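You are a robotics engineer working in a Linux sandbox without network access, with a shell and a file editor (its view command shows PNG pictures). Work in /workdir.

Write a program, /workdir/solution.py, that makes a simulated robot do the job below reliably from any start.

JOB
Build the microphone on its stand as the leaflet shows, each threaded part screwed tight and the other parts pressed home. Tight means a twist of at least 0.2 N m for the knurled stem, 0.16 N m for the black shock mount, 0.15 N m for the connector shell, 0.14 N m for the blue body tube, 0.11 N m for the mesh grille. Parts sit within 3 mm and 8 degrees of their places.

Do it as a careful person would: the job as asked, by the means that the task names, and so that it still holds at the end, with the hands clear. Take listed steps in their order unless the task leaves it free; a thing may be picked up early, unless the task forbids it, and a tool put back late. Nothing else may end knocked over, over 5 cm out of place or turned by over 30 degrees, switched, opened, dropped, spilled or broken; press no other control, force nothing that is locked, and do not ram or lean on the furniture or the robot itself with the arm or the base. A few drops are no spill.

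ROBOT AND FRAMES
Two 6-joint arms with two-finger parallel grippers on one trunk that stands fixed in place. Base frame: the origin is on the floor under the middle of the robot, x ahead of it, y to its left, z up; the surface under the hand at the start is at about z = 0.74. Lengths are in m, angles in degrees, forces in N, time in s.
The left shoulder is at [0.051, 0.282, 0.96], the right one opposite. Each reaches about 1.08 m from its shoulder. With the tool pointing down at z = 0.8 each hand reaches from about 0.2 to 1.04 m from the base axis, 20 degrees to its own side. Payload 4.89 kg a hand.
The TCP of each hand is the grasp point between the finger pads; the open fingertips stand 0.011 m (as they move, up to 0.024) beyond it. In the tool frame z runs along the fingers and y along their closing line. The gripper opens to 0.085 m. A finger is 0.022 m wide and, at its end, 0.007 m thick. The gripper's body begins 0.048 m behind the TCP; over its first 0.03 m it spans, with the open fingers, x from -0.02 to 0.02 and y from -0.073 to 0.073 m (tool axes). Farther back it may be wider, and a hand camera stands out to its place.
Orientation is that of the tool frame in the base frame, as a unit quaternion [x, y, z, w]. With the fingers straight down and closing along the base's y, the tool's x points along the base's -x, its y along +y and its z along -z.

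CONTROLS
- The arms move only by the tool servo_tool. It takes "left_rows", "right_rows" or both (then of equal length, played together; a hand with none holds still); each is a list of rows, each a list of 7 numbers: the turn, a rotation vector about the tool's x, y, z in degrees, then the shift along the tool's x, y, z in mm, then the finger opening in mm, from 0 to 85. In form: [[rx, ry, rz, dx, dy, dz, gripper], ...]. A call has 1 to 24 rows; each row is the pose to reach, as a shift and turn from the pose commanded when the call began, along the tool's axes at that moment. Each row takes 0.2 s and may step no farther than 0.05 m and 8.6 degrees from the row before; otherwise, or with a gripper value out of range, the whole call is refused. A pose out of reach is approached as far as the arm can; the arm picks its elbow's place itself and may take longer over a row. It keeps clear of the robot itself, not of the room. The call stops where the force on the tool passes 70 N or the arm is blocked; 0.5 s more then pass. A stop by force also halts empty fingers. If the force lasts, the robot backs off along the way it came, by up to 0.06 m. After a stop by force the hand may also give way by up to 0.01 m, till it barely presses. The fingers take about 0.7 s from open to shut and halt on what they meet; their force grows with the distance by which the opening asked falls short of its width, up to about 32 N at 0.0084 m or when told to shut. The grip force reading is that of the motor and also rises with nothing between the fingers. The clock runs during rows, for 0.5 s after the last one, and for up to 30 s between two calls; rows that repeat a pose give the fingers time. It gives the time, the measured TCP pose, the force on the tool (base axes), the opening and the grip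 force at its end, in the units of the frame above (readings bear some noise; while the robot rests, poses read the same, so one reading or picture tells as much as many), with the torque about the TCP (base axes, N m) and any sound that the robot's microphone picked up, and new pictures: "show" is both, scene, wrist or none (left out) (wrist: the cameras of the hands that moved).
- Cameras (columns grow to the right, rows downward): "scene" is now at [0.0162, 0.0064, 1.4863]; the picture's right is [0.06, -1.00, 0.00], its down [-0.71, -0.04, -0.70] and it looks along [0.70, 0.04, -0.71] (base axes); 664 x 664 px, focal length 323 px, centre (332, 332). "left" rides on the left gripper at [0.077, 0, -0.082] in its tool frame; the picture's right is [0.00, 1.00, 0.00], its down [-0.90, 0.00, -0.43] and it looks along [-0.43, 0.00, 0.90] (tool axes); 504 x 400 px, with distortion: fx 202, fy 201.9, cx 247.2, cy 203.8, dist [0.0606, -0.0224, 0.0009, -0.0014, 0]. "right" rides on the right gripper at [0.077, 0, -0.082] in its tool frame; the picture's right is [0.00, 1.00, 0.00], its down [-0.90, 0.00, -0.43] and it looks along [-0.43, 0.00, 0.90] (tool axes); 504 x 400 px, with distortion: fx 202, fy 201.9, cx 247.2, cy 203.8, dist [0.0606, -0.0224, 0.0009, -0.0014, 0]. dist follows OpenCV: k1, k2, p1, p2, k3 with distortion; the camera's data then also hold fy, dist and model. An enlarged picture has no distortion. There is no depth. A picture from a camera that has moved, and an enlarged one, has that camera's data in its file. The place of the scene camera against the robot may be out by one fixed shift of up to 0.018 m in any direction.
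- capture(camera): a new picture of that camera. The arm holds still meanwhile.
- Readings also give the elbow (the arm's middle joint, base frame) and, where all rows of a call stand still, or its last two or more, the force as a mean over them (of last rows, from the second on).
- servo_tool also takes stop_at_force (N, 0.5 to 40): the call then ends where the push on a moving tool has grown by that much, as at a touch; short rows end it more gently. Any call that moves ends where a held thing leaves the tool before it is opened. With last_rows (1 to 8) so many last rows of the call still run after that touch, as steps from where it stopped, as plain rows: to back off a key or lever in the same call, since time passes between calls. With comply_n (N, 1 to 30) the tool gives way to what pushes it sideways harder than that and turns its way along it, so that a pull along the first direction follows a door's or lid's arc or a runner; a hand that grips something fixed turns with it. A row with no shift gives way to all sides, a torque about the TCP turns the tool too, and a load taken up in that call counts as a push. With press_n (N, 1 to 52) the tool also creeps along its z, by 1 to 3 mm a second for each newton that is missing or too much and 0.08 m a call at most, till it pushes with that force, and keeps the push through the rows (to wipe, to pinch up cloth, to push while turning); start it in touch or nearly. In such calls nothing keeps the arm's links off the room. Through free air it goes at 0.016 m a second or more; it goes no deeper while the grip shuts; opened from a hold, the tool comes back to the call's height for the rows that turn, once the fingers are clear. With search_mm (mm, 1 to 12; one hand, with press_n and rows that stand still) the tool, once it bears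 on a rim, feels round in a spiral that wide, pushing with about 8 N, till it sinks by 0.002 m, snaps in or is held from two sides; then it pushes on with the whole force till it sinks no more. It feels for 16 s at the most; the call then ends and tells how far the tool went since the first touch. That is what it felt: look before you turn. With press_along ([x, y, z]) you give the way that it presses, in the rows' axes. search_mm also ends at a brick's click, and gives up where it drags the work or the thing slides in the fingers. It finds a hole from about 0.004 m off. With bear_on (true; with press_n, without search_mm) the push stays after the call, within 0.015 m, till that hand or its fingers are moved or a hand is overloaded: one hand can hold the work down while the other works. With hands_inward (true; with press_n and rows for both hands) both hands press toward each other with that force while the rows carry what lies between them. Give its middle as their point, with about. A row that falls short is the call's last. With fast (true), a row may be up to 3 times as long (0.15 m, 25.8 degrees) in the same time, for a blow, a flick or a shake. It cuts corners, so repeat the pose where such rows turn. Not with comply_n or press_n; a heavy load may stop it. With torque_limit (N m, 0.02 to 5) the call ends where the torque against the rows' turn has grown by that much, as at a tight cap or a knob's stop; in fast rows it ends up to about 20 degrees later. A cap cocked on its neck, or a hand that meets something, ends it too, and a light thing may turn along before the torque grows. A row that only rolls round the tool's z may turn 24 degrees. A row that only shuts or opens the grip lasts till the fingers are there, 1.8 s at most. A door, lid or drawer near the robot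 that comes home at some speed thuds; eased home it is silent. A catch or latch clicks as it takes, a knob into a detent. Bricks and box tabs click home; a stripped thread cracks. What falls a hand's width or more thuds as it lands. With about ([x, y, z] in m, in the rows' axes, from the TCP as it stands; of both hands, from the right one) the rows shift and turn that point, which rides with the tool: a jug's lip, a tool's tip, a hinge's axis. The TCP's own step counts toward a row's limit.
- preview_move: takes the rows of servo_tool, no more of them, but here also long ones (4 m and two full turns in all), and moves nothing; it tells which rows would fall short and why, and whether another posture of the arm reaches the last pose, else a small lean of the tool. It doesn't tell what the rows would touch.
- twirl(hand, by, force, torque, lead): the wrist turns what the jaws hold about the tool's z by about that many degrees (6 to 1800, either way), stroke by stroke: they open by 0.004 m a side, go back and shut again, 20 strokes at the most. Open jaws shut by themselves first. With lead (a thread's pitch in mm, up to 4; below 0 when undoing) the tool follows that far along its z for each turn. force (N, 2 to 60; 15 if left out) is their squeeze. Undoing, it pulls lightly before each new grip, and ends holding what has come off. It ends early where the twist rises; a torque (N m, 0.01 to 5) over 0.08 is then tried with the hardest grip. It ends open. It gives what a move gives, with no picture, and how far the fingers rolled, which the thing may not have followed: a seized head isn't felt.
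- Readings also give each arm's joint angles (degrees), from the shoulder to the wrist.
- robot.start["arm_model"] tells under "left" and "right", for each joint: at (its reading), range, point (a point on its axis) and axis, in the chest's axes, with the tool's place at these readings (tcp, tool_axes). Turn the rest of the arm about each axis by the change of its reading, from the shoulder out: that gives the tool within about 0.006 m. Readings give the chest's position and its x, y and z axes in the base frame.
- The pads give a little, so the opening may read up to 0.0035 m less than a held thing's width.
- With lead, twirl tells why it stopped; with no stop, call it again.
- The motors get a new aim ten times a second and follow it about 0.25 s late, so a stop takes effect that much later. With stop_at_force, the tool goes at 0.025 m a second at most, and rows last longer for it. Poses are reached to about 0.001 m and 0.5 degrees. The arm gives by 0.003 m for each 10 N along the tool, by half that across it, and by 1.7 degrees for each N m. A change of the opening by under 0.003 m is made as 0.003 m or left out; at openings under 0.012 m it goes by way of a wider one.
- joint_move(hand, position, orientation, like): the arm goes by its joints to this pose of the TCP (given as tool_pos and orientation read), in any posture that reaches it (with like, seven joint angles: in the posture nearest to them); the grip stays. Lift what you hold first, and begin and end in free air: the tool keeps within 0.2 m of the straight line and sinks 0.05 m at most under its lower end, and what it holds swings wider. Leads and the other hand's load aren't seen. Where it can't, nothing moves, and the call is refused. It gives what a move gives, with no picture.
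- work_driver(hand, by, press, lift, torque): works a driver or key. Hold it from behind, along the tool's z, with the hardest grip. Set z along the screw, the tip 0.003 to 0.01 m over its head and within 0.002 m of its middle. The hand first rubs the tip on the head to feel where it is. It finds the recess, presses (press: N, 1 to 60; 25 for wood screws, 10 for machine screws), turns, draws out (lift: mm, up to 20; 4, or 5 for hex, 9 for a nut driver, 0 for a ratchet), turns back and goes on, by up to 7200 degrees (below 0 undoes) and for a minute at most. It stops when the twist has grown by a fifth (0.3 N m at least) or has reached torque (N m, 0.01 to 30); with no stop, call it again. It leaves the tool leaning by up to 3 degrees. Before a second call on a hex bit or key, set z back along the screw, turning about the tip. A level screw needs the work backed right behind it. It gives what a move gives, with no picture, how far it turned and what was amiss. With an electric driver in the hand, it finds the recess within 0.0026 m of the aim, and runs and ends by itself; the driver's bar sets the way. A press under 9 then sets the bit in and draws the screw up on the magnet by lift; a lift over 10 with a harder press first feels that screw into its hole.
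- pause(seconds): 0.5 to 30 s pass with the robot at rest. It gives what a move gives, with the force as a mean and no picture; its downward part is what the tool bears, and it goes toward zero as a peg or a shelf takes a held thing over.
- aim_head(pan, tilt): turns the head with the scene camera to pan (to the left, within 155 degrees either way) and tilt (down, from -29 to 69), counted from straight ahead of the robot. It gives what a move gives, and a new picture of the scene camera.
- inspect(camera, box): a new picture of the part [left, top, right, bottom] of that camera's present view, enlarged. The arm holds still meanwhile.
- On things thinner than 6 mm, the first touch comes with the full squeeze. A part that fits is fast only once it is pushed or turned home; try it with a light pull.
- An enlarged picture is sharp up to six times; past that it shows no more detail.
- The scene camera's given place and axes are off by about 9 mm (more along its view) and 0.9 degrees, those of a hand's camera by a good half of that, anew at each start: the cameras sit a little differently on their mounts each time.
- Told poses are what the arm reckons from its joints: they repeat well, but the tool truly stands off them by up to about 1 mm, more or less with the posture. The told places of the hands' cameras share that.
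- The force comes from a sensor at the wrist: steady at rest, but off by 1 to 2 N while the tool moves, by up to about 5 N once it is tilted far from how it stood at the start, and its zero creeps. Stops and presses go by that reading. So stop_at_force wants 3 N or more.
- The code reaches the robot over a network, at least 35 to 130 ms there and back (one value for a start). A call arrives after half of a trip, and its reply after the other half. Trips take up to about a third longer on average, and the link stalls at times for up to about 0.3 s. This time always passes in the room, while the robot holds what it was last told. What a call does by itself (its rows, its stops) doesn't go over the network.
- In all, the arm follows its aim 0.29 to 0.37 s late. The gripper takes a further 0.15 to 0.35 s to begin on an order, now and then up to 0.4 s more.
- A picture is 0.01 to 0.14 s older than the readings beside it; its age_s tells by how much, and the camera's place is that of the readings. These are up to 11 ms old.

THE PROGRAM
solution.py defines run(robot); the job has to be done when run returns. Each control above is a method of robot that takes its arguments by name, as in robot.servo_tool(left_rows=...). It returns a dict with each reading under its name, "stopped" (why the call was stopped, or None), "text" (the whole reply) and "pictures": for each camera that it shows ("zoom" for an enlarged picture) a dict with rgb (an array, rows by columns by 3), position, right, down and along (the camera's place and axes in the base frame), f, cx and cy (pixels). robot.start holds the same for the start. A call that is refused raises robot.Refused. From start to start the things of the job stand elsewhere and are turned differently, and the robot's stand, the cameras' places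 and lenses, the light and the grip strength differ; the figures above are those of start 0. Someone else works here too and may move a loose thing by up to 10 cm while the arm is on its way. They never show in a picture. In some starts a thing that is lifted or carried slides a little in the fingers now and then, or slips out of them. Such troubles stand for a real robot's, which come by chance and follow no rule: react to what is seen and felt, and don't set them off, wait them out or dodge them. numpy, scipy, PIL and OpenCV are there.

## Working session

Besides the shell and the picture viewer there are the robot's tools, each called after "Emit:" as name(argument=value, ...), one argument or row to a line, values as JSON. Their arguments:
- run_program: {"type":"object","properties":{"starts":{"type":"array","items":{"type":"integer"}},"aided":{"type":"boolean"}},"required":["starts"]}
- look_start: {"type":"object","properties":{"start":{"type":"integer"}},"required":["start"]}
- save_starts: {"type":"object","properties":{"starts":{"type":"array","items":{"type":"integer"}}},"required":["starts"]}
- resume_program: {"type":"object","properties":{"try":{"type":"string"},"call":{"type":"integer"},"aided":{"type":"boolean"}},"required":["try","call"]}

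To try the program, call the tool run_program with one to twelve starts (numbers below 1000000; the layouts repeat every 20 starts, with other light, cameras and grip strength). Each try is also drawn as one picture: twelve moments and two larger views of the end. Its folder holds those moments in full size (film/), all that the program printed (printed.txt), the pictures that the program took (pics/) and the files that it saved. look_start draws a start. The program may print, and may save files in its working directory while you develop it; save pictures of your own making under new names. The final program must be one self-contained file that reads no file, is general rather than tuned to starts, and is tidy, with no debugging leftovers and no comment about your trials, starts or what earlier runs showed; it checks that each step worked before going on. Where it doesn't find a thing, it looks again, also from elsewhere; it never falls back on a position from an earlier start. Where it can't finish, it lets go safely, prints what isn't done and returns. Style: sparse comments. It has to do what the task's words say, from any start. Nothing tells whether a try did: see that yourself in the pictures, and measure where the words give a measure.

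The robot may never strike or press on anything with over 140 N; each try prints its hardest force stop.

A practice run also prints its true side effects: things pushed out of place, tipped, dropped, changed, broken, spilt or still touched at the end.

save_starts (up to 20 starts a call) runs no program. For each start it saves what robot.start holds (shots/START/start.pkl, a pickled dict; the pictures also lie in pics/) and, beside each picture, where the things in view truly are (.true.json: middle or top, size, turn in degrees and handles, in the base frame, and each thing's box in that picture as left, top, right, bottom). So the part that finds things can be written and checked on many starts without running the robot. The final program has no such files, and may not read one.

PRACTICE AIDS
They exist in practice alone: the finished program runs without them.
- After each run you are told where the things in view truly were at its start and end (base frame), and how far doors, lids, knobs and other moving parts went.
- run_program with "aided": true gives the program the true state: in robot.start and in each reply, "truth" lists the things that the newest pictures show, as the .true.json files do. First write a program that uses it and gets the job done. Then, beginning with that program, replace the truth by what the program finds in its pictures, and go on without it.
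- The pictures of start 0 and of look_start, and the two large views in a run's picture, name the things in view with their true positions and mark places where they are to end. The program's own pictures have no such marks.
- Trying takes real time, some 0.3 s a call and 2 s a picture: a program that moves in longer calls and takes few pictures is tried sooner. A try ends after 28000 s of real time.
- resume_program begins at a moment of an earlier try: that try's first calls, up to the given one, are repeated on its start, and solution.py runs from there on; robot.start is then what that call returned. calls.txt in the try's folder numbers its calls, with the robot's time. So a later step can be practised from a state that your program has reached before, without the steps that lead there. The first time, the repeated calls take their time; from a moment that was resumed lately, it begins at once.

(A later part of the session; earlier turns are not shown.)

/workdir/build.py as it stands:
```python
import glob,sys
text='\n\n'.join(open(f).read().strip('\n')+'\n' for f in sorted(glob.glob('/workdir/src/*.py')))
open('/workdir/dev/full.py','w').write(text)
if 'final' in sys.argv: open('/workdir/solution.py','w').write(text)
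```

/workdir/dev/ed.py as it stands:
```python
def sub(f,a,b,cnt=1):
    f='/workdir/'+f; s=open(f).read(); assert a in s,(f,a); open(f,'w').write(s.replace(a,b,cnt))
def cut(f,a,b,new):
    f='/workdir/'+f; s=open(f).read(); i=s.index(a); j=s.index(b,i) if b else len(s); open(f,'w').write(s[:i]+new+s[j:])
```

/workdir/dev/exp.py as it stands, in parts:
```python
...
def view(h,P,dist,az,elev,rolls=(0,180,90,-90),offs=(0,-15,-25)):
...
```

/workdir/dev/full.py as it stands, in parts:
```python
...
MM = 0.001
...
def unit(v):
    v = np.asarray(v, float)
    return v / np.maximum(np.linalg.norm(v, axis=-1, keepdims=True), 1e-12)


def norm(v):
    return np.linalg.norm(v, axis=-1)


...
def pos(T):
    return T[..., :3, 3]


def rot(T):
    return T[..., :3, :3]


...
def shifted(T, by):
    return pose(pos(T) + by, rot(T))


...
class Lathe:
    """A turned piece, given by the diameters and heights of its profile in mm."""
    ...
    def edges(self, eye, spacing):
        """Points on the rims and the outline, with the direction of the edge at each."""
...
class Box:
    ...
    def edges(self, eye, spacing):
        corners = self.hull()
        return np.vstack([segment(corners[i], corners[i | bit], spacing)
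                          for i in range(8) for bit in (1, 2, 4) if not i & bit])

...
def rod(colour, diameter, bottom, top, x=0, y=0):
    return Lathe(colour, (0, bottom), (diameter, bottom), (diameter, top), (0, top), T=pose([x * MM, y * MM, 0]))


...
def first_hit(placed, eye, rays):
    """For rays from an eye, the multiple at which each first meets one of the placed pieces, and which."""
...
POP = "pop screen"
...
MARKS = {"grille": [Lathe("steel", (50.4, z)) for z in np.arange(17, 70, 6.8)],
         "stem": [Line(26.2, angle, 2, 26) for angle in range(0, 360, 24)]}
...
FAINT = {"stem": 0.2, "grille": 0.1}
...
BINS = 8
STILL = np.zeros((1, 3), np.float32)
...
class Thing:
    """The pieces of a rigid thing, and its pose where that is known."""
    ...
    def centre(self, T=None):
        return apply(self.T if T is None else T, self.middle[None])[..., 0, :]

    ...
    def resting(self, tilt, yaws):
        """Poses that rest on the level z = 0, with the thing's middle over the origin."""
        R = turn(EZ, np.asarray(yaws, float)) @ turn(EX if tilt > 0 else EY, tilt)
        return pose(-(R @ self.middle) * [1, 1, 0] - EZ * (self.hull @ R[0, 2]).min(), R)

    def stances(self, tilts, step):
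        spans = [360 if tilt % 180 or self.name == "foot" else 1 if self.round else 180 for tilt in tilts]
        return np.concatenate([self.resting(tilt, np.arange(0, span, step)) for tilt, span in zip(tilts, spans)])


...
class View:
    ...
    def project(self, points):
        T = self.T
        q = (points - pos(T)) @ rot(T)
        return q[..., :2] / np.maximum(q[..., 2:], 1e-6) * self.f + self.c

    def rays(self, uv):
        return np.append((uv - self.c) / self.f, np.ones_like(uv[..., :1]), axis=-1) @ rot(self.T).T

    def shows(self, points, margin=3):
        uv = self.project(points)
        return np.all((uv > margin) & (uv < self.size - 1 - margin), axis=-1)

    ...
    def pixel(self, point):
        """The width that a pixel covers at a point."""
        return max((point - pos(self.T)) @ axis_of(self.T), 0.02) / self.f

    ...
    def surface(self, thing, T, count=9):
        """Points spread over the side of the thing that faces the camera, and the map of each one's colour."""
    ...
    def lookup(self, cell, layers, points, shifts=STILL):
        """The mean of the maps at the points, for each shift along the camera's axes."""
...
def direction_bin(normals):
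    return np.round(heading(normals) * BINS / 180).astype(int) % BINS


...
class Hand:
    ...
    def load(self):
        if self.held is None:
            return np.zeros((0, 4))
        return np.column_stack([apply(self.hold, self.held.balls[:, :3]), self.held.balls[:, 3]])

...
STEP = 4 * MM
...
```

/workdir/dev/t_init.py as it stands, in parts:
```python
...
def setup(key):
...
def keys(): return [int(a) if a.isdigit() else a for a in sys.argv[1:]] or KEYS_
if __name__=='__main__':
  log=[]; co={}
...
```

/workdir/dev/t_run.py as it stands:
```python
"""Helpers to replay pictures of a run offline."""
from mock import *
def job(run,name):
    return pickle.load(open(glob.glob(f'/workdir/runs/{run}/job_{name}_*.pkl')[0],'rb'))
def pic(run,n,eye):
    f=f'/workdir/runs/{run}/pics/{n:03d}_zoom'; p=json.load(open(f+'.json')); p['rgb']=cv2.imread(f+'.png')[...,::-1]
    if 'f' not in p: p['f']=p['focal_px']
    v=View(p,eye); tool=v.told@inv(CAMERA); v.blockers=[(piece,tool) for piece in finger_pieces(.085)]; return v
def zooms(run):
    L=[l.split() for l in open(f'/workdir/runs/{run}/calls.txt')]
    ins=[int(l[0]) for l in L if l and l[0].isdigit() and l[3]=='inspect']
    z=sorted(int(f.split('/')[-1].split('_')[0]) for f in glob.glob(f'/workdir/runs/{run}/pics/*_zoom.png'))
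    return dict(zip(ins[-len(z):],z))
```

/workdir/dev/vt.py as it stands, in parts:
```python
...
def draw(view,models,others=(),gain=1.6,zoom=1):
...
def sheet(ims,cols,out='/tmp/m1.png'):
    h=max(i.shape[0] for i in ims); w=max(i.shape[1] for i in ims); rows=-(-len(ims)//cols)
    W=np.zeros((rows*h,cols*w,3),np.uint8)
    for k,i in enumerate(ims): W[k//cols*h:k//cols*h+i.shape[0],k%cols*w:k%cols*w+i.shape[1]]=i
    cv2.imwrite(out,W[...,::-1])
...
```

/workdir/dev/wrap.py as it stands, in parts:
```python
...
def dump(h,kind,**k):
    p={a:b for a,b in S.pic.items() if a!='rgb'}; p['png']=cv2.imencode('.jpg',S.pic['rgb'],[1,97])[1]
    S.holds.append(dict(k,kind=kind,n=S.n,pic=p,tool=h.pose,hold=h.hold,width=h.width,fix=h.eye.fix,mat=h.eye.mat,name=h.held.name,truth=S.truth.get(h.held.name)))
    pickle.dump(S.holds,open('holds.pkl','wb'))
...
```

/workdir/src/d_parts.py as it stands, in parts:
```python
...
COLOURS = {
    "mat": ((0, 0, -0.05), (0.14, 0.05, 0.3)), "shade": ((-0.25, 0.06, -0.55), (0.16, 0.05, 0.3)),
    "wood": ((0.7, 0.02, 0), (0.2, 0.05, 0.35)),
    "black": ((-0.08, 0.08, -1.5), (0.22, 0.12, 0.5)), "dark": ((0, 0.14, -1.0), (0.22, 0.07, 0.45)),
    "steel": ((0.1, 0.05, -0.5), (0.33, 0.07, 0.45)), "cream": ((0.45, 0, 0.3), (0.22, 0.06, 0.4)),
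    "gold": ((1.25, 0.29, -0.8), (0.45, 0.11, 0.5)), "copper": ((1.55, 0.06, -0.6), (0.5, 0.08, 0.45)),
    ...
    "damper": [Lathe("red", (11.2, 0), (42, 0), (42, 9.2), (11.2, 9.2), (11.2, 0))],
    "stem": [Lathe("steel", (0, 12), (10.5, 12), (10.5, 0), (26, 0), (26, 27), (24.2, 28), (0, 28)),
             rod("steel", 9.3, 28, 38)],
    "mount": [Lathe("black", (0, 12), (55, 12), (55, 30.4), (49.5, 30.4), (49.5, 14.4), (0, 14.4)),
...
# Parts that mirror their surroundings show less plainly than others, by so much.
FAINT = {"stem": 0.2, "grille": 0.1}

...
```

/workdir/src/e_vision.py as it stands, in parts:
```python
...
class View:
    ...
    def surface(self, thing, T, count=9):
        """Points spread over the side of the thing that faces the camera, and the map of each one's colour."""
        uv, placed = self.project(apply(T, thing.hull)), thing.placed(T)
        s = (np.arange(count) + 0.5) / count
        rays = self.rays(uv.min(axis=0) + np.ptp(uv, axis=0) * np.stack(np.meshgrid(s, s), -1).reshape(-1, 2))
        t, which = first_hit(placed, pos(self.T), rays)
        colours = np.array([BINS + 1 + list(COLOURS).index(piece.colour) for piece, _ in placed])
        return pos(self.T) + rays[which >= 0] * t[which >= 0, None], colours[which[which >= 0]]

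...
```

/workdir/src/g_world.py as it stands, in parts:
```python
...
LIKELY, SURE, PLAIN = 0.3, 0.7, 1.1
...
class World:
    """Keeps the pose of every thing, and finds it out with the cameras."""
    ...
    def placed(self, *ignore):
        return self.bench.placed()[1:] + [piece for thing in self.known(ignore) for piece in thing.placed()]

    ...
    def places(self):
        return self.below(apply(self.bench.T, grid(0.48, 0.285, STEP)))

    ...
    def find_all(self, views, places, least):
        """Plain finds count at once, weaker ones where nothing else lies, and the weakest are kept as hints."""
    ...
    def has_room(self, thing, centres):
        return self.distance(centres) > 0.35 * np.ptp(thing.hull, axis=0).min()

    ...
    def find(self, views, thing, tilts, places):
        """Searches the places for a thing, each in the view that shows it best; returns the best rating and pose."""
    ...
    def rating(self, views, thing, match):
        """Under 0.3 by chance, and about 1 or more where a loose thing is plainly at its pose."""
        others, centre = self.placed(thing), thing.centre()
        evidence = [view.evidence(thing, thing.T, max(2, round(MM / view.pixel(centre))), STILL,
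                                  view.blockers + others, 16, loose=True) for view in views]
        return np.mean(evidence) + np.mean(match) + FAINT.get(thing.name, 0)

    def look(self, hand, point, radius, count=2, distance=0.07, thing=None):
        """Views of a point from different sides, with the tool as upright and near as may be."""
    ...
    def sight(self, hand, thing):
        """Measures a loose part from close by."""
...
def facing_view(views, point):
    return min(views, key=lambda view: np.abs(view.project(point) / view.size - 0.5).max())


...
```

View /tmp/m1.png

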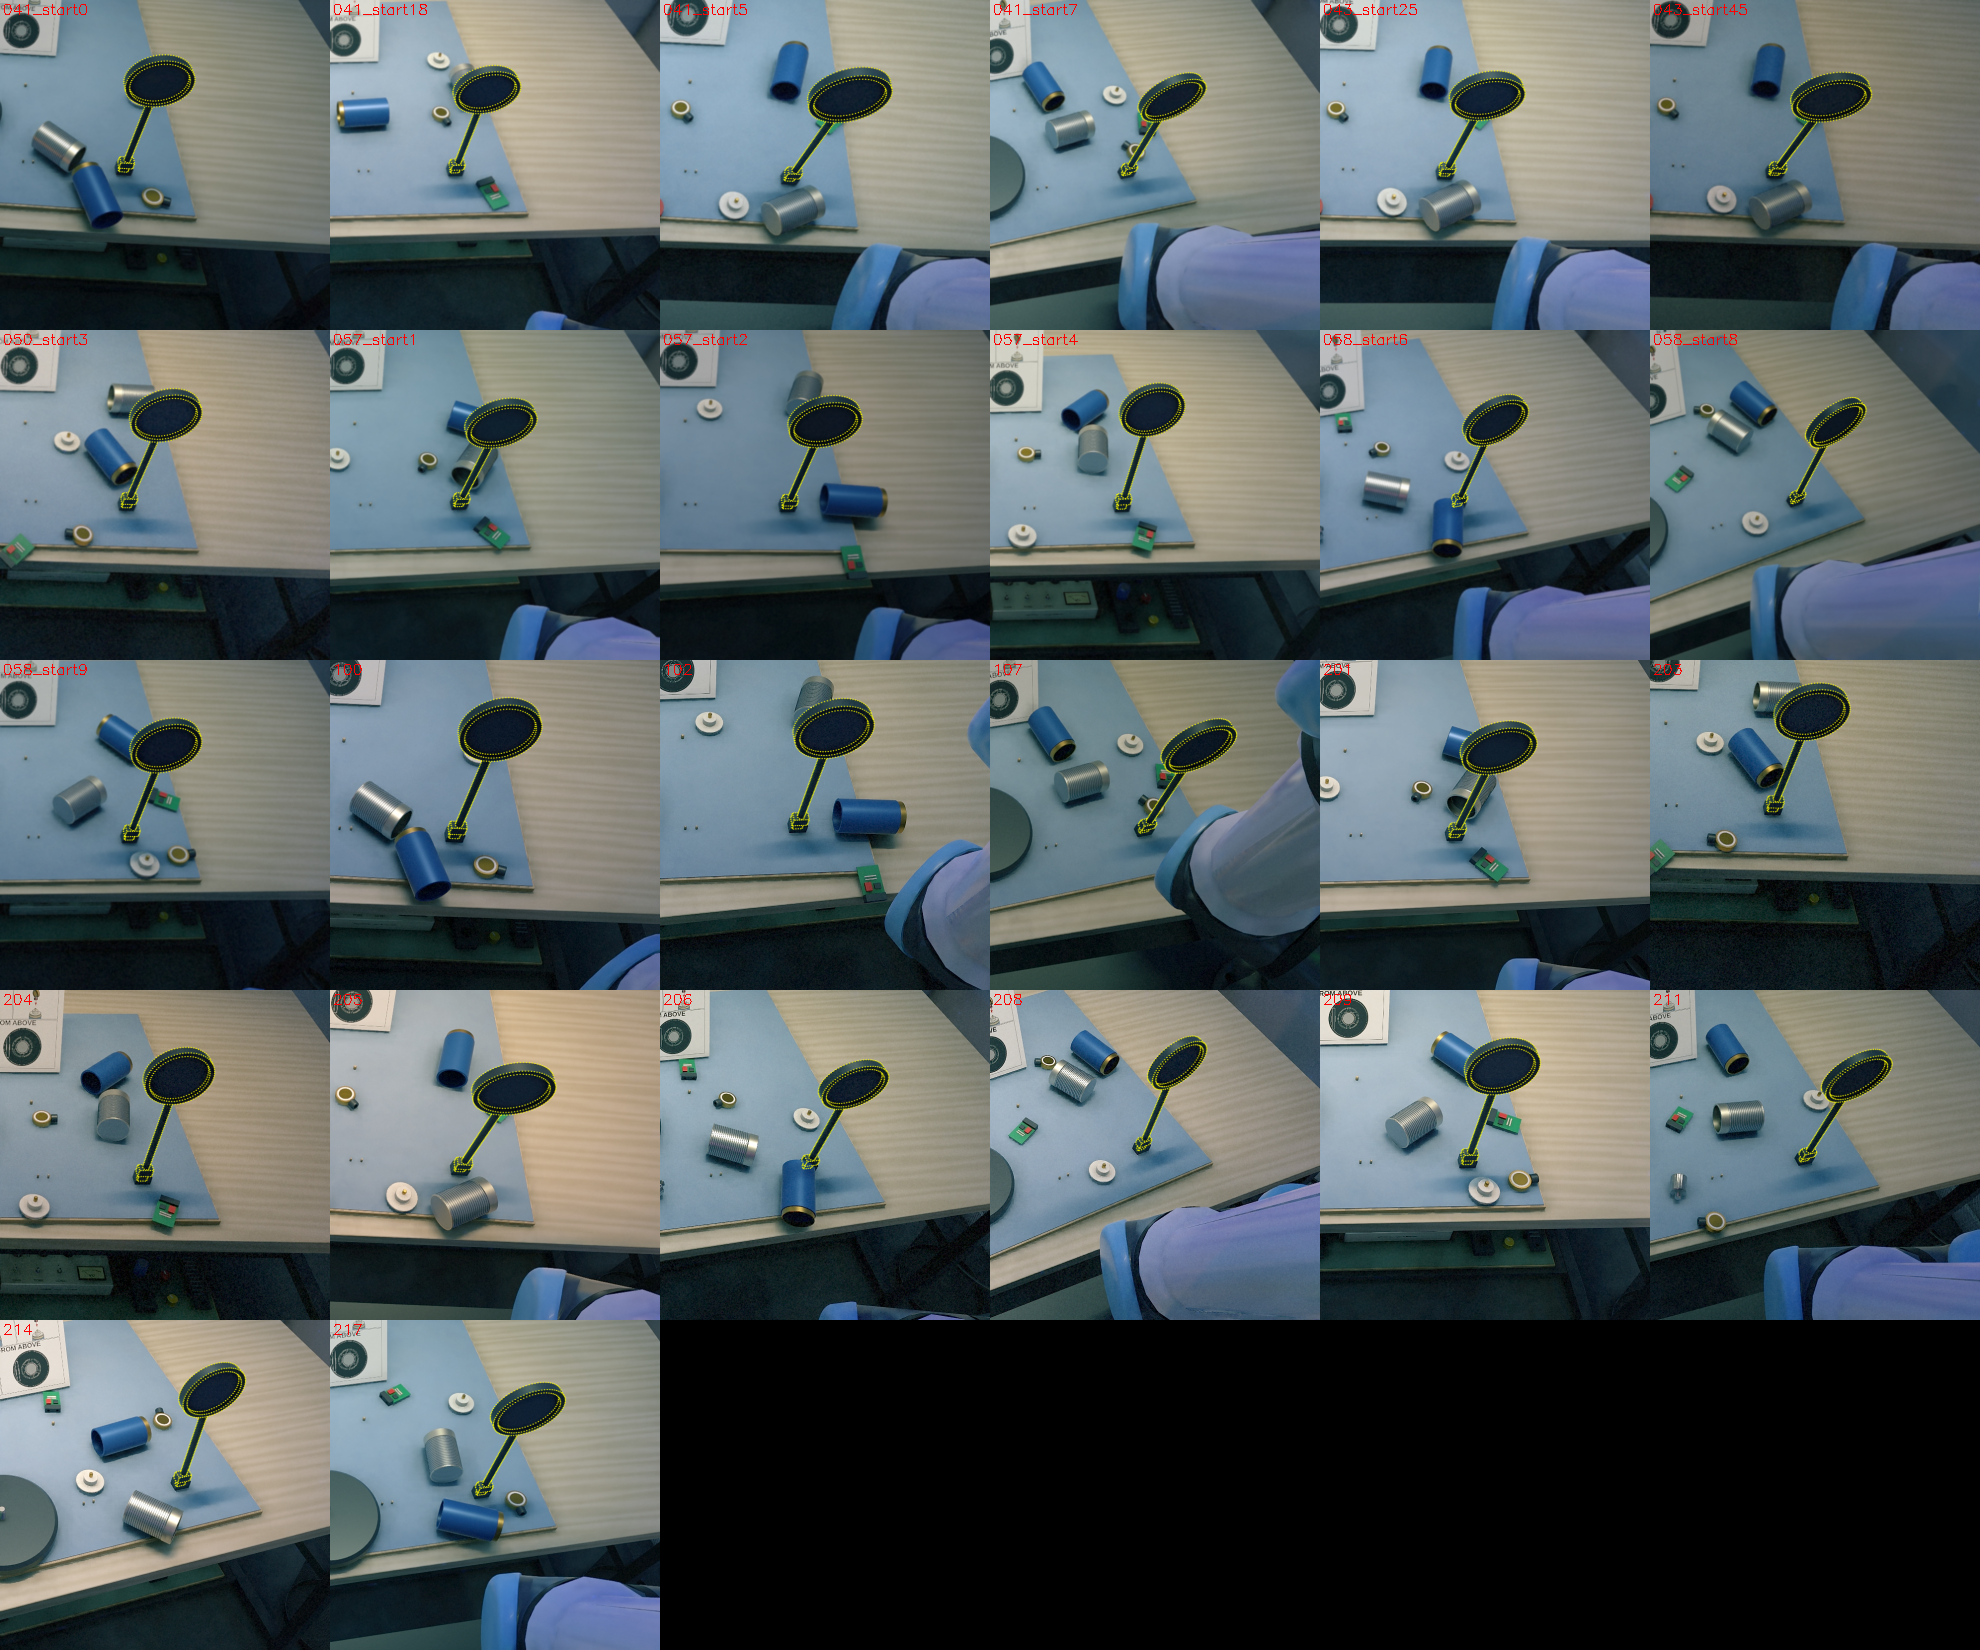

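```bash
cd /workdir; cp -r src old/src6; cd dev; python - <<'EOF'
from ed import *
sub('src/g_world.py','''        others, centre = self.placed(thing), thing.centre()
        evidence = [view.evidence(thing, thing.T, max(2, round(MM / view.pixel(centre))), STILL,
                                  view.blockers + others, 16, loose=True) for view in views]
        return np.mean(evidence) + np.mean(match) + FAINT.get(thing.name, 0)''','''        others, centre = self.placed(thing), thing.centre()
        if thing.name == POP and thing.tilt < 20:
            return 2.5 * np.mean(match) - 0.65
        evidence = [view.evidence(thing, thing.T, max(2, round(MM / view.pixel(centre))), STILL,
                                  view.blockers + others, 16, loose=True) for view in views]
        return np.mean(evidence) + np.mean(match) + FAINT.get(thing.name, 0)''')
EOF
cd ..; python build.py; cd dev; cat > t_stem.py <<'EOF'
from t_init import *
ims=[]
def prepared(s):
    f=f'/tmp/init_{s}.pkl'; W,V,T=setup(s)
    if not os.path.exists(f):
        st=W.things.pop('stem'); W.find_all(V,W.places(),SURE); W.things['stem']=st
        pickle.dump({k:t.T for k,t in W.things.items()},open(f,'wb'))
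    for k,P in pickle.load(open(f,'rb')).items(): W.things[k].T=P
    return W,V,T
def crop(v,c,w,th=None,txt=''):
    im=draw(v,[th] if th else []); w=int(w/v.pixel(c)); im=cv2.resize(cv2.getRectSubPix(im,(w,w),tuple(v.project(c))),(150,150),interpolation=cv2.INTER_CUBIC)
    cv2.putText(im,txt,(2,12),0,.42,(255,0,0)); return im
if __name__=='__main__':
  _loc=World.locate
  for s in keys():
    W,V,T=prepared(s); st=W.things['stem']; c=np.array(T['stem']['centre']); row=[crop(facing_view(V,c),c,.09,None,str(s))]
    def loc(w,views,th,tilts,place,half):
        r=_loc(w,views,th,tilts,place,half); row.append(crop(views[0],th.centre(),.09,None,'%.2f %s'%(r,'TRUE' if norm((th.centre()-c)[:2])<.012 else ''))); return r
    World.locate=loc; W.find(V,st,(90,),W.places()); World.locate=_loc
    ims+=(row+[row[0]*0]*9)[:9]
  sheet(ims,9)
EOF
export OMP_NUM_THREADS=1; python t_stem.py 041_start7 058_start8 058_start9 211 107 204 209 058_start6
```

```text
(no output)
```

View /tmp/m1.png

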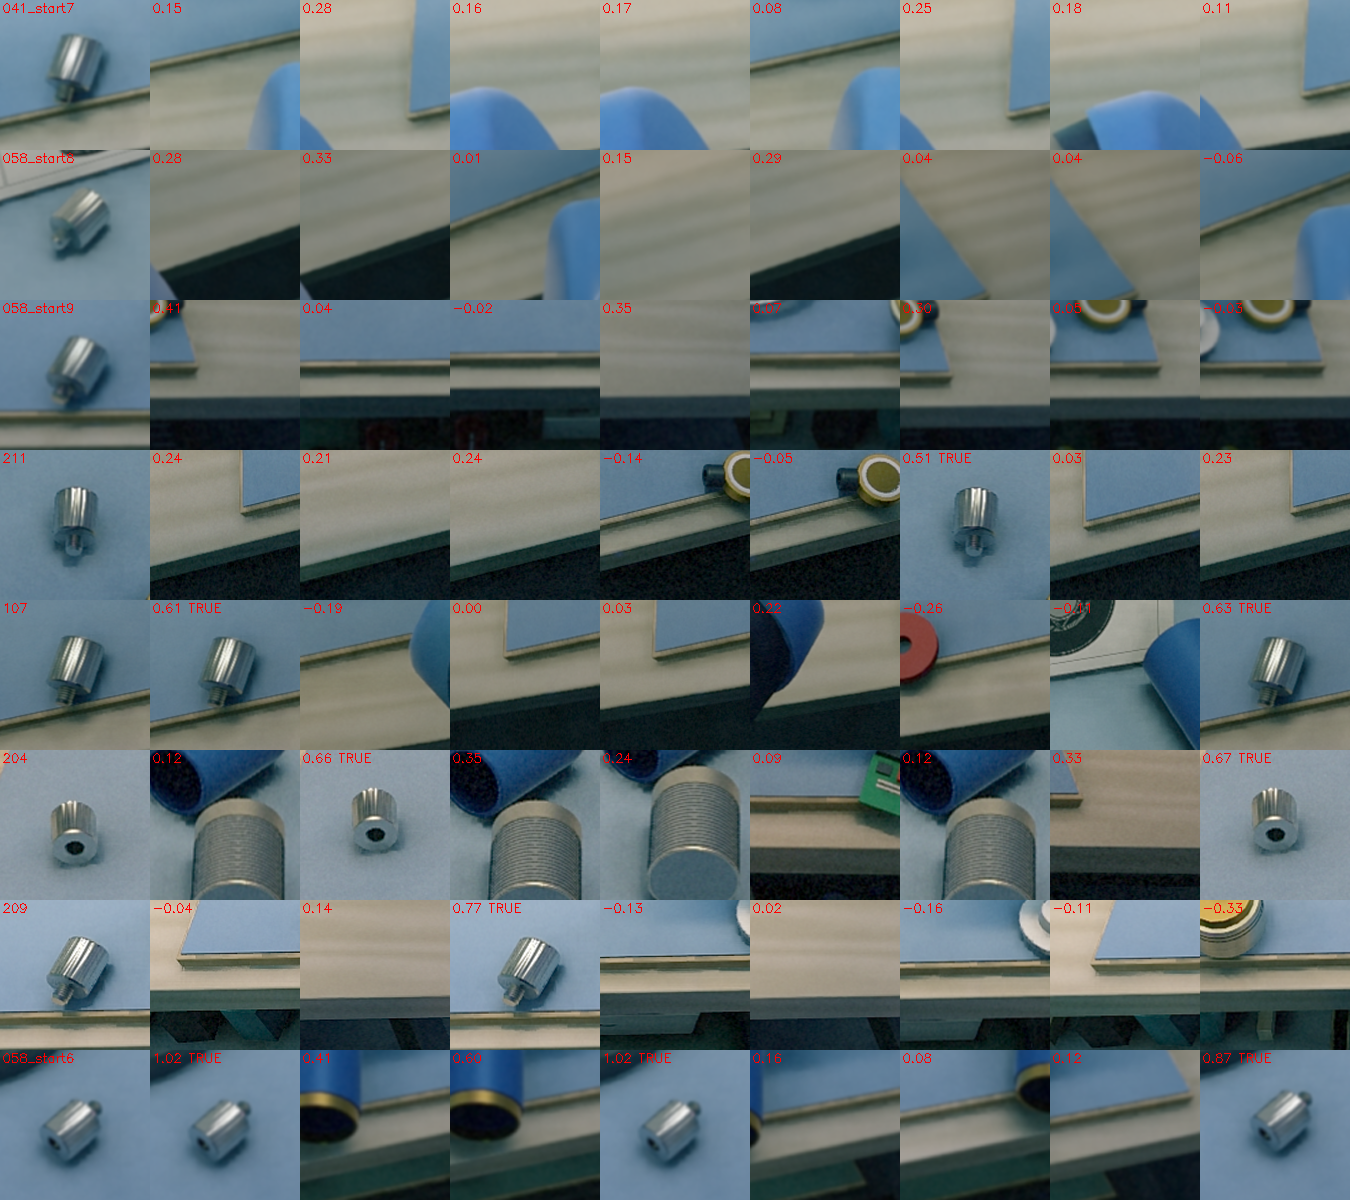

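```bash
cd /workdir/dev; cat > t_stem2.py <<'EOF'
from t_stem import *
def feats(v,thing,T,cell,shifts=STILL,others=(),grain=9):
    sources = thing.placed(T) + [(mark, T) for mark in MARKS.get(thing.name, [])]
    points, normals, count = v.edges(thing, T, thing.reach / grain, others, sources); eye=pos(v.T)
    e=v.lookup(cell, direction_bin(normals), points, shifts)
    points, colours = v.surface(thing, T, grain); seen = first_hit(others, eye, points - eye)[0] > 1
    c=v.lookup(cell, colours[seen], points[seen], shifts); b=v.lookup(cell, np.full(seen.sum(),BINS), points[seen], shifts)
    halo=v.halo(thing,T,cell); halo = halo[np.isinf(first_hit(others, eye, halo - eye)[0])]
    return np.array([e,c,b,v.lookup(cell, np.full(len(halo), BINS), halo, shifts),v.lookup(cell, np.resize(colours, len(halo)), halo, shifts)])
if __name__=='__main__':
  name=sys.argv.pop(1)
  for s in keys():
    W,V,T=prepared(s); st=W.things[name]; st.T=None; c=np.array(T[name]['centre']); F=[]; P=[]
    others,starts=W.placed(),st.stances((90,),12); lift=st.centre(starts).mean(0); places=W.places(); places=places[W.has_room(st,places+lift)]
    owners = np.abs([view.project(places + lift) / view.size - 0.5 for view in V]).max(axis=-1).argmin(axis=0)
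    for k,view in enumerate(V):
        own=np.flatnonzero(owners==k); own=own[np.isinf(first_hit(others,pos(view.T),places[own]+lift-pos(view.T))[0])]; pl=places[own]; pl=pl[view.shows(pl+lift)]
        if not len(pl): continue
        cs=pl+lift; width=.4*norm(cs.mean(0)-pos(view.T)); patches=np.round((cs-cs.mean(0))[:,:2]/width)
        for patch in np.unique(patches,axis=0):
            m=np.all(patches==patch,1); mid=pl[m].mean(0); cell=max(1,round(STEP/view.pixel(cs[m].mean(0)))); sh=((pl[m]-mid)@rot(view.T)).astype(np.float32)
            F.append(np.array([feats(view,st,shifted(S,mid),cell,sh) for S in starts]).astype(np.float16)); P.append(pl[m])
    pickle.dump((np.concatenate(F,2),np.vstack(P),c),open(f'/tmp/F_{name}_{s}.pkl','wb'))
EOF
export OMP_NUM_THREADS=1; (python t_stem2.py stem 041_start0 041_start18 041_start5 041_start7 043_start25 043_start45 050_start3 057_start1 057_start2 057_start4 058_start6 058_start8 058_start9 > /tmp/i1.txt 2>&1 &) ; python t_stem2.py stem 100 102 107 201 203 204 205 206 208 209 211 214 217; sleep 15; cat /tmp/i1.txt; ls /tmp/F_* | wc -l
cat > t_stem3.py <<'EOF'
from vt import *
D={f[6:-4]:pickle.load(open(f,'rb')) for f in sorted(glob.glob('/tmp/F_%s_*.pkl'%sys.argv[1]))}
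for w in ([1,1.5,0,-2.5,-.8],[1,1.5,1,-2.5,-.8],[1,1.5,2,-2.5,-.8],[1,.7,1,-2.5,-.4],[1,.7,2,-2.5,-.4],[1,0,2,-2.5,0],[1,.7,3,-2.5,-.4],[1,1.5,3,-2.5,-.8]):
    t=[];b=[]
    for k,(F,P,c) in D.items():
        s=np.einsum('k,ikj->ij',np.float32(w),F.astype(np.float32)).max(0)-.65; d=norm((P-c)[:,:2])
        if (d<.008).any(): t.append(s[d<.008].max()); b.append(s[d>.025].max())
    t,b=np.array(t),np.array(b); print(w,'true',np.percentile(t,[0,25,50,100]),'false',np.percentile(b,[0,50,75,100]),'margin',np.sort(t-b)[:7])
EOF
python t_stem3.py stem
```

```text
23
[1, 1.5, 0, -2.5, -0.8] true [-0.193 -0.049  0.084  0.248] false [-0.329 -0.026  0.045  0.181] margin [-0.16  -0.157 -0.097 -0.084 -0.081 -0.08  -0.049]
[1, 1.5, 1, -2.5, -0.8] true [0.25  0.432 0.479 0.789] false [-0.147  0.115  0.29   0.536] margin [-0.057 -0.05   0.006  0.089  0.13   0.238  0.246]
[1, 1.5, 2, -2.5, -0.8] true [0.722 0.892 0.977 1.362] false [0.04  0.443 0.655 1.046] margin [-0.039 -0.006  0.006  0.024  0.102  0.292  0.439]
[1, 0.7, 1, -2.5, -0.4] true [0.234 0.39  0.433 0.65 ] false [-0.228 -0.051  0.077  0.24 ] margin [0.148 0.165 0.203 0.263 0.315 0.339 0.352]
[1, 0.7, 2, -2.5, -0.4] true [0.732 0.83  0.92  1.285] false [-0.087  0.261  0.44   0.755] margin [0.112 0.162 0.165 0.221 0.405 0.477 0.541]
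[1, 0, 2, -2.5, 0] true [0.697 0.797 0.873 1.217] false [-0.108  0.18   0.374  0.655] margin [0.189 0.285 0.369 0.422 0.526 0.533 0.561]
[1, 0.7, 3, -2.5, -0.4] true [1.113 1.278 1.386 1.92 ] false [0.151 0.625 0.876 1.313] margin [-0.004  0.061  0.193  0.277  0.495  0.502  0.608]
[1, 1.5, 3, -2.5, -0.8] true [1.153 1.352 1.47  1.999] false [0.203 0.819 1.034 1.556] margin [-0.111 -0.083 -0.021  0.062  0.192  0.317  0.515]
```

```bash
cd /workdir/dev; sed -i 's/^for w in (.*):$/for w in ([1,0,2,-2.5,0],[1,0,1.5,-3.3,0],[1,0,2,-3.56,0]):/' t_stem3.py; python t_stem3.py stem; python - <<'EOF'
from ed import *
sub('src/d_parts.py','''    "stem": [Lathe("steel", (0, 12), (10.5, 12), (10.5, 0), (26, 0), (26, 27), (24.2, 28), (0, 28)),
             rod("steel", 9.3, 28, 38)],''','''    "stem": [Lathe("glittering", (0, 12), (10.5, 12), (10.5, 0), (26, 0), (26, 27), (24.2, 28), (0, 28)),
             rod("glittering", 9.3, 28, 38)],''')
sub('src/e_vision.py','''BINS + 1 + list(COLOURS).index(piece.colour)''','''BINS + ["glittering", *COLOURS].index(piece.colour)''')
sub('src/d_parts.py','''FAINT = {"stem": 0.2, "grille": 0.1}''','''FAINT = {"stem": 0, "grille": 0.1}''')
EOF
cd ..; python build.py; cd dev; export OMP_NUM_THREADS=1; cat t_sight.py; python t_stem.py 041_start7 058_start8 058_start9 211 107 204 209 058_start6 
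```

```text
[1, 0, 2, -2.5, 0] true [0.573 0.794 0.876 1.217] false [-0.108  0.174  0.374  0.655] margin [0.189 0.285 0.369 0.422 0.526 0.533 0.561]
[1, 0, 1.5, -3.3, 0] true [0.316 0.58  0.651 0.893] false [-0.218  0.007  0.091  0.275] margin [0.319 0.392 0.433 0.452 0.476 0.481 0.483]
[1, 0, 2, -3.56, 0] true [0.528 0.811 0.898 1.209] false [-0.124  0.158  0.263  0.512] margin [0.304 0.44  0.478 0.507 0.532 0.537 0.568]
from t_run import *
def sight(run,jobname,name,call,hand,T0=None):
    j=job(run,jobname); W=j.world; z=zooms(run); calls=sorted(z); i=calls.index(call)
    h=[h for h in W.hands if h.name==hand][0]
    views=[pic(run,z[c],h.eye) for c in calls[i-1:i+1]]
    W.look=lambda *a,**k:views; th=W.things[name]
    if T0 is not None: th.T=T0(views,th)
    R=[]; r0=World.rating
    W.rating=lambda *a:(R.append(r0(W,*a)),R[-1])[1]
    W.sight(h,th); print(run,name,np.round(R,2),th.centre(),'tilt %.0f'%th.tilt)
    return np.hstack([draw(v,[th]) for v in views])
def under(views,th):
    A=np.zeros((3,3)); b=np.zeros(3)
    for v in views:
        d=unit(v.rays((v.size/2.)[None])[0]); P=np.eye(3)-np.outer(d,d); A+=P; b+=P@pos(v.T)
    p=np.linalg.solve(A,b); return pose([p[0],p[1],BOARD])
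ims=[sight('057_start4','capsule','capsule',886,'right',under),sight('057_start2','capsule','capsule',1000,'left',under),sight('057_start3','damper','circuit board',67,'right')]
cv2.imwrite('/tmp/a.png',np.vstack(ims)[...,::-1])
```

View /tmp/m1.png

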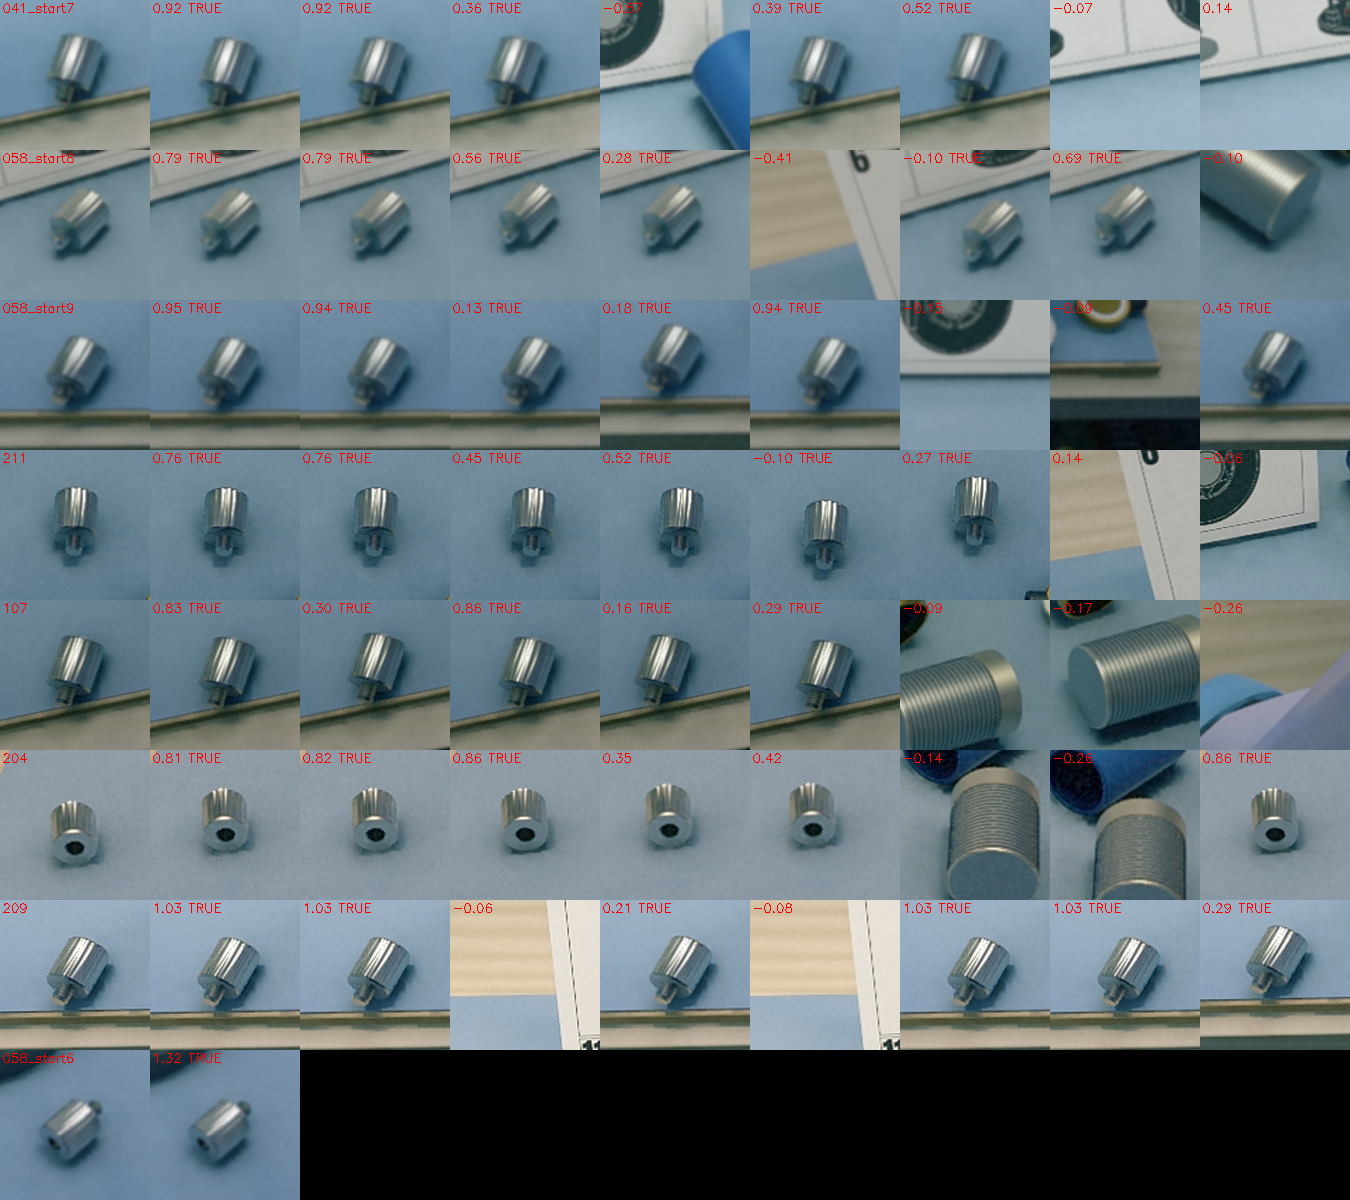

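```bash
cd /workdir/dev; cat > t_sight2.py <<'EOF'
from t_run import *
import re
def under(views):
    A=np.zeros((3,3)); b=np.zeros(3)
    for v in views:
        d=unit(v.rays((v.size/2.)[None])[0]); P=np.eye(3)-np.outer(d,d); A+=P; b+=P@pos(v.T)
    return np.linalg.solve(A,b)
name=sys.argv[1]; ims=[]
for f in sorted(glob.glob('/workdir/runs/0[5-9]*/log.txt')):
    run=f.split('/')[-2]
    if not os.path.exists(f'/workdir/runs/{run}/job_damper_'+'') and not glob.glob(f'/workdir/runs/{run}/job_damper_*'): continue
    if len(sys.argv)>2 and not any(run.startswith(a) for a in sys.argv[2:]): continue
    z=zooms(run); calls=sorted(z); step='damper'
    for l in open(f):
        if m:=re.match(r'\s*\d+\s+\d+ ===== (.*) cpu',l): step=m[1]
        if not (m:=re.match(r'\s*(\d+)\s+\d+ sight (left|right) %s m\[.*?\] (\[.*?\]).*tilt (\d+)/'%name,l)): continue
        try: j=job(run,step.replace(' ',''))
        except Exception as e: continue
        W=j.world; h=[h for h in W.hands if h.name==m[2]][0]; i=calls.index(int(m[1]))
        views=[pic(run,z[c],h.eye) for c in calls[i-1:i+1]]; th=W.things[name]=Thing(name); p=under(views)
        th.T=shifted(th.resting(int(m[4]),[0])[0],[p[0],p[1],BOARD]); W.look=lambda *a,**k:views; R=[]; r0=World.rating
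        W.rating=lambda *a:(R.append(r0(W,*a)),R[-1])[1]
        try: W.sight(h,th); print(run,m[1],'was',m[3],m[4],'now',np.round(R,2),'tilt %.0f'%th.tilt,flush=True)
        except Trouble as e: print(run,m[1],'was',m[3],'LOST',np.round(R,2))
        ims+=[cv2.resize(draw(v,[th]),(252,200),interpolation=cv2.INTER_AREA) for v in views]
sheet(ims,8)
EOF
sed -i 's/^import re$/import re,os/' t_sight2.py; export OMP_NUM_THREADS=1; (python t_stem2.py grille 041_start0 041_start18 041_start5 041_start7 043_start25 043_start45 050_start3 057_start1 057_start2 057_start4 058_start6 058_start8 058_start9 100 107 204 206 208 209 211 214 217 > /tmp/i1.txt 2>&1 &); python t_sight2.py stem; cat /tmp/i1.txt
```

```text
050_start0 96 was [0.62 0.64] 90 now [0.83] tilt 90
050_start0 211 was [0.48 0.5 ] 0 now [0.51 0.51] tilt 0
050_start18 147 was [0.73 0.74] 90 now [0.96] tilt 90
050_start18 181 was [0.6 0.6] 0 now [0.67 0.67] tilt 0
050_start18 228 was [0.63 0.64] 0 now [0.75] tilt 0
050_start3 155 was [0.87 0.88] 90 now [1.01] tilt 90
050_start3 189 was [0.75 0.79] 0 now [0.75] tilt 0
050_start5 153 was [0.71 0.72] 90 now [1.01] tilt 90
050_start5 209 was [0.64 0.65] 0 now [0.81] tilt 0
057_start1 120 was [0.5  0.48] 90 now [0.56 0.56] tilt 90
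057_start1 153 was [0.56 0.56] 0 now [0.52 0.52] tilt 0
057_start2 180 was [0.5 0.5] 90 now [0.39 0.39] tilt 90
057_start2 213 was [0.44 0.47] LOST [0.13 0.13]
057_start3 170 was [0.85 0.88] 90 now [1.01] tilt 90
057_start3 204 was [0.72 0.73] 0 now [0.68 0.68] tilt 0
057_start4 116 was [0.96 0.98] 90 now [1.19] tilt 90
057_start4 141 was [0.69 0.72] 90 now [0.9] tilt 90
057_start4 175 was [0.77 0.79] 0 now [0.76] tilt 0
058_start6 143 was [1.78 0.74] 90 now [0.81] tilt 90
058_start6 152 was [0.45 0.45] 90 now [0.32 0.32] tilt 90
058_start6 187 was [0.64 0.64] 0 now [0.57 0.57] tilt 0
058_start7 139 was [0.4 0.4] 90 now [0.49 0.49] tilt 90
058_start7 166 was [0.45 0.45] 90 now [0.45 0.45] tilt 90
058_start7 200 was [0.51 0.51] LOST [0.28 0.28]
058_start8 144 was [1.98 0.71] 90 now [0.84] tilt 90
058_start8 177 was [0.71 0.76] 0 now [0.62 0.62] tilt 0
058_start9 197 was [1.01 0.71] 90 now [0.93] tilt 90
058_start9 233 was [0.51 0.51] 0 now [0.7] tilt 0
```

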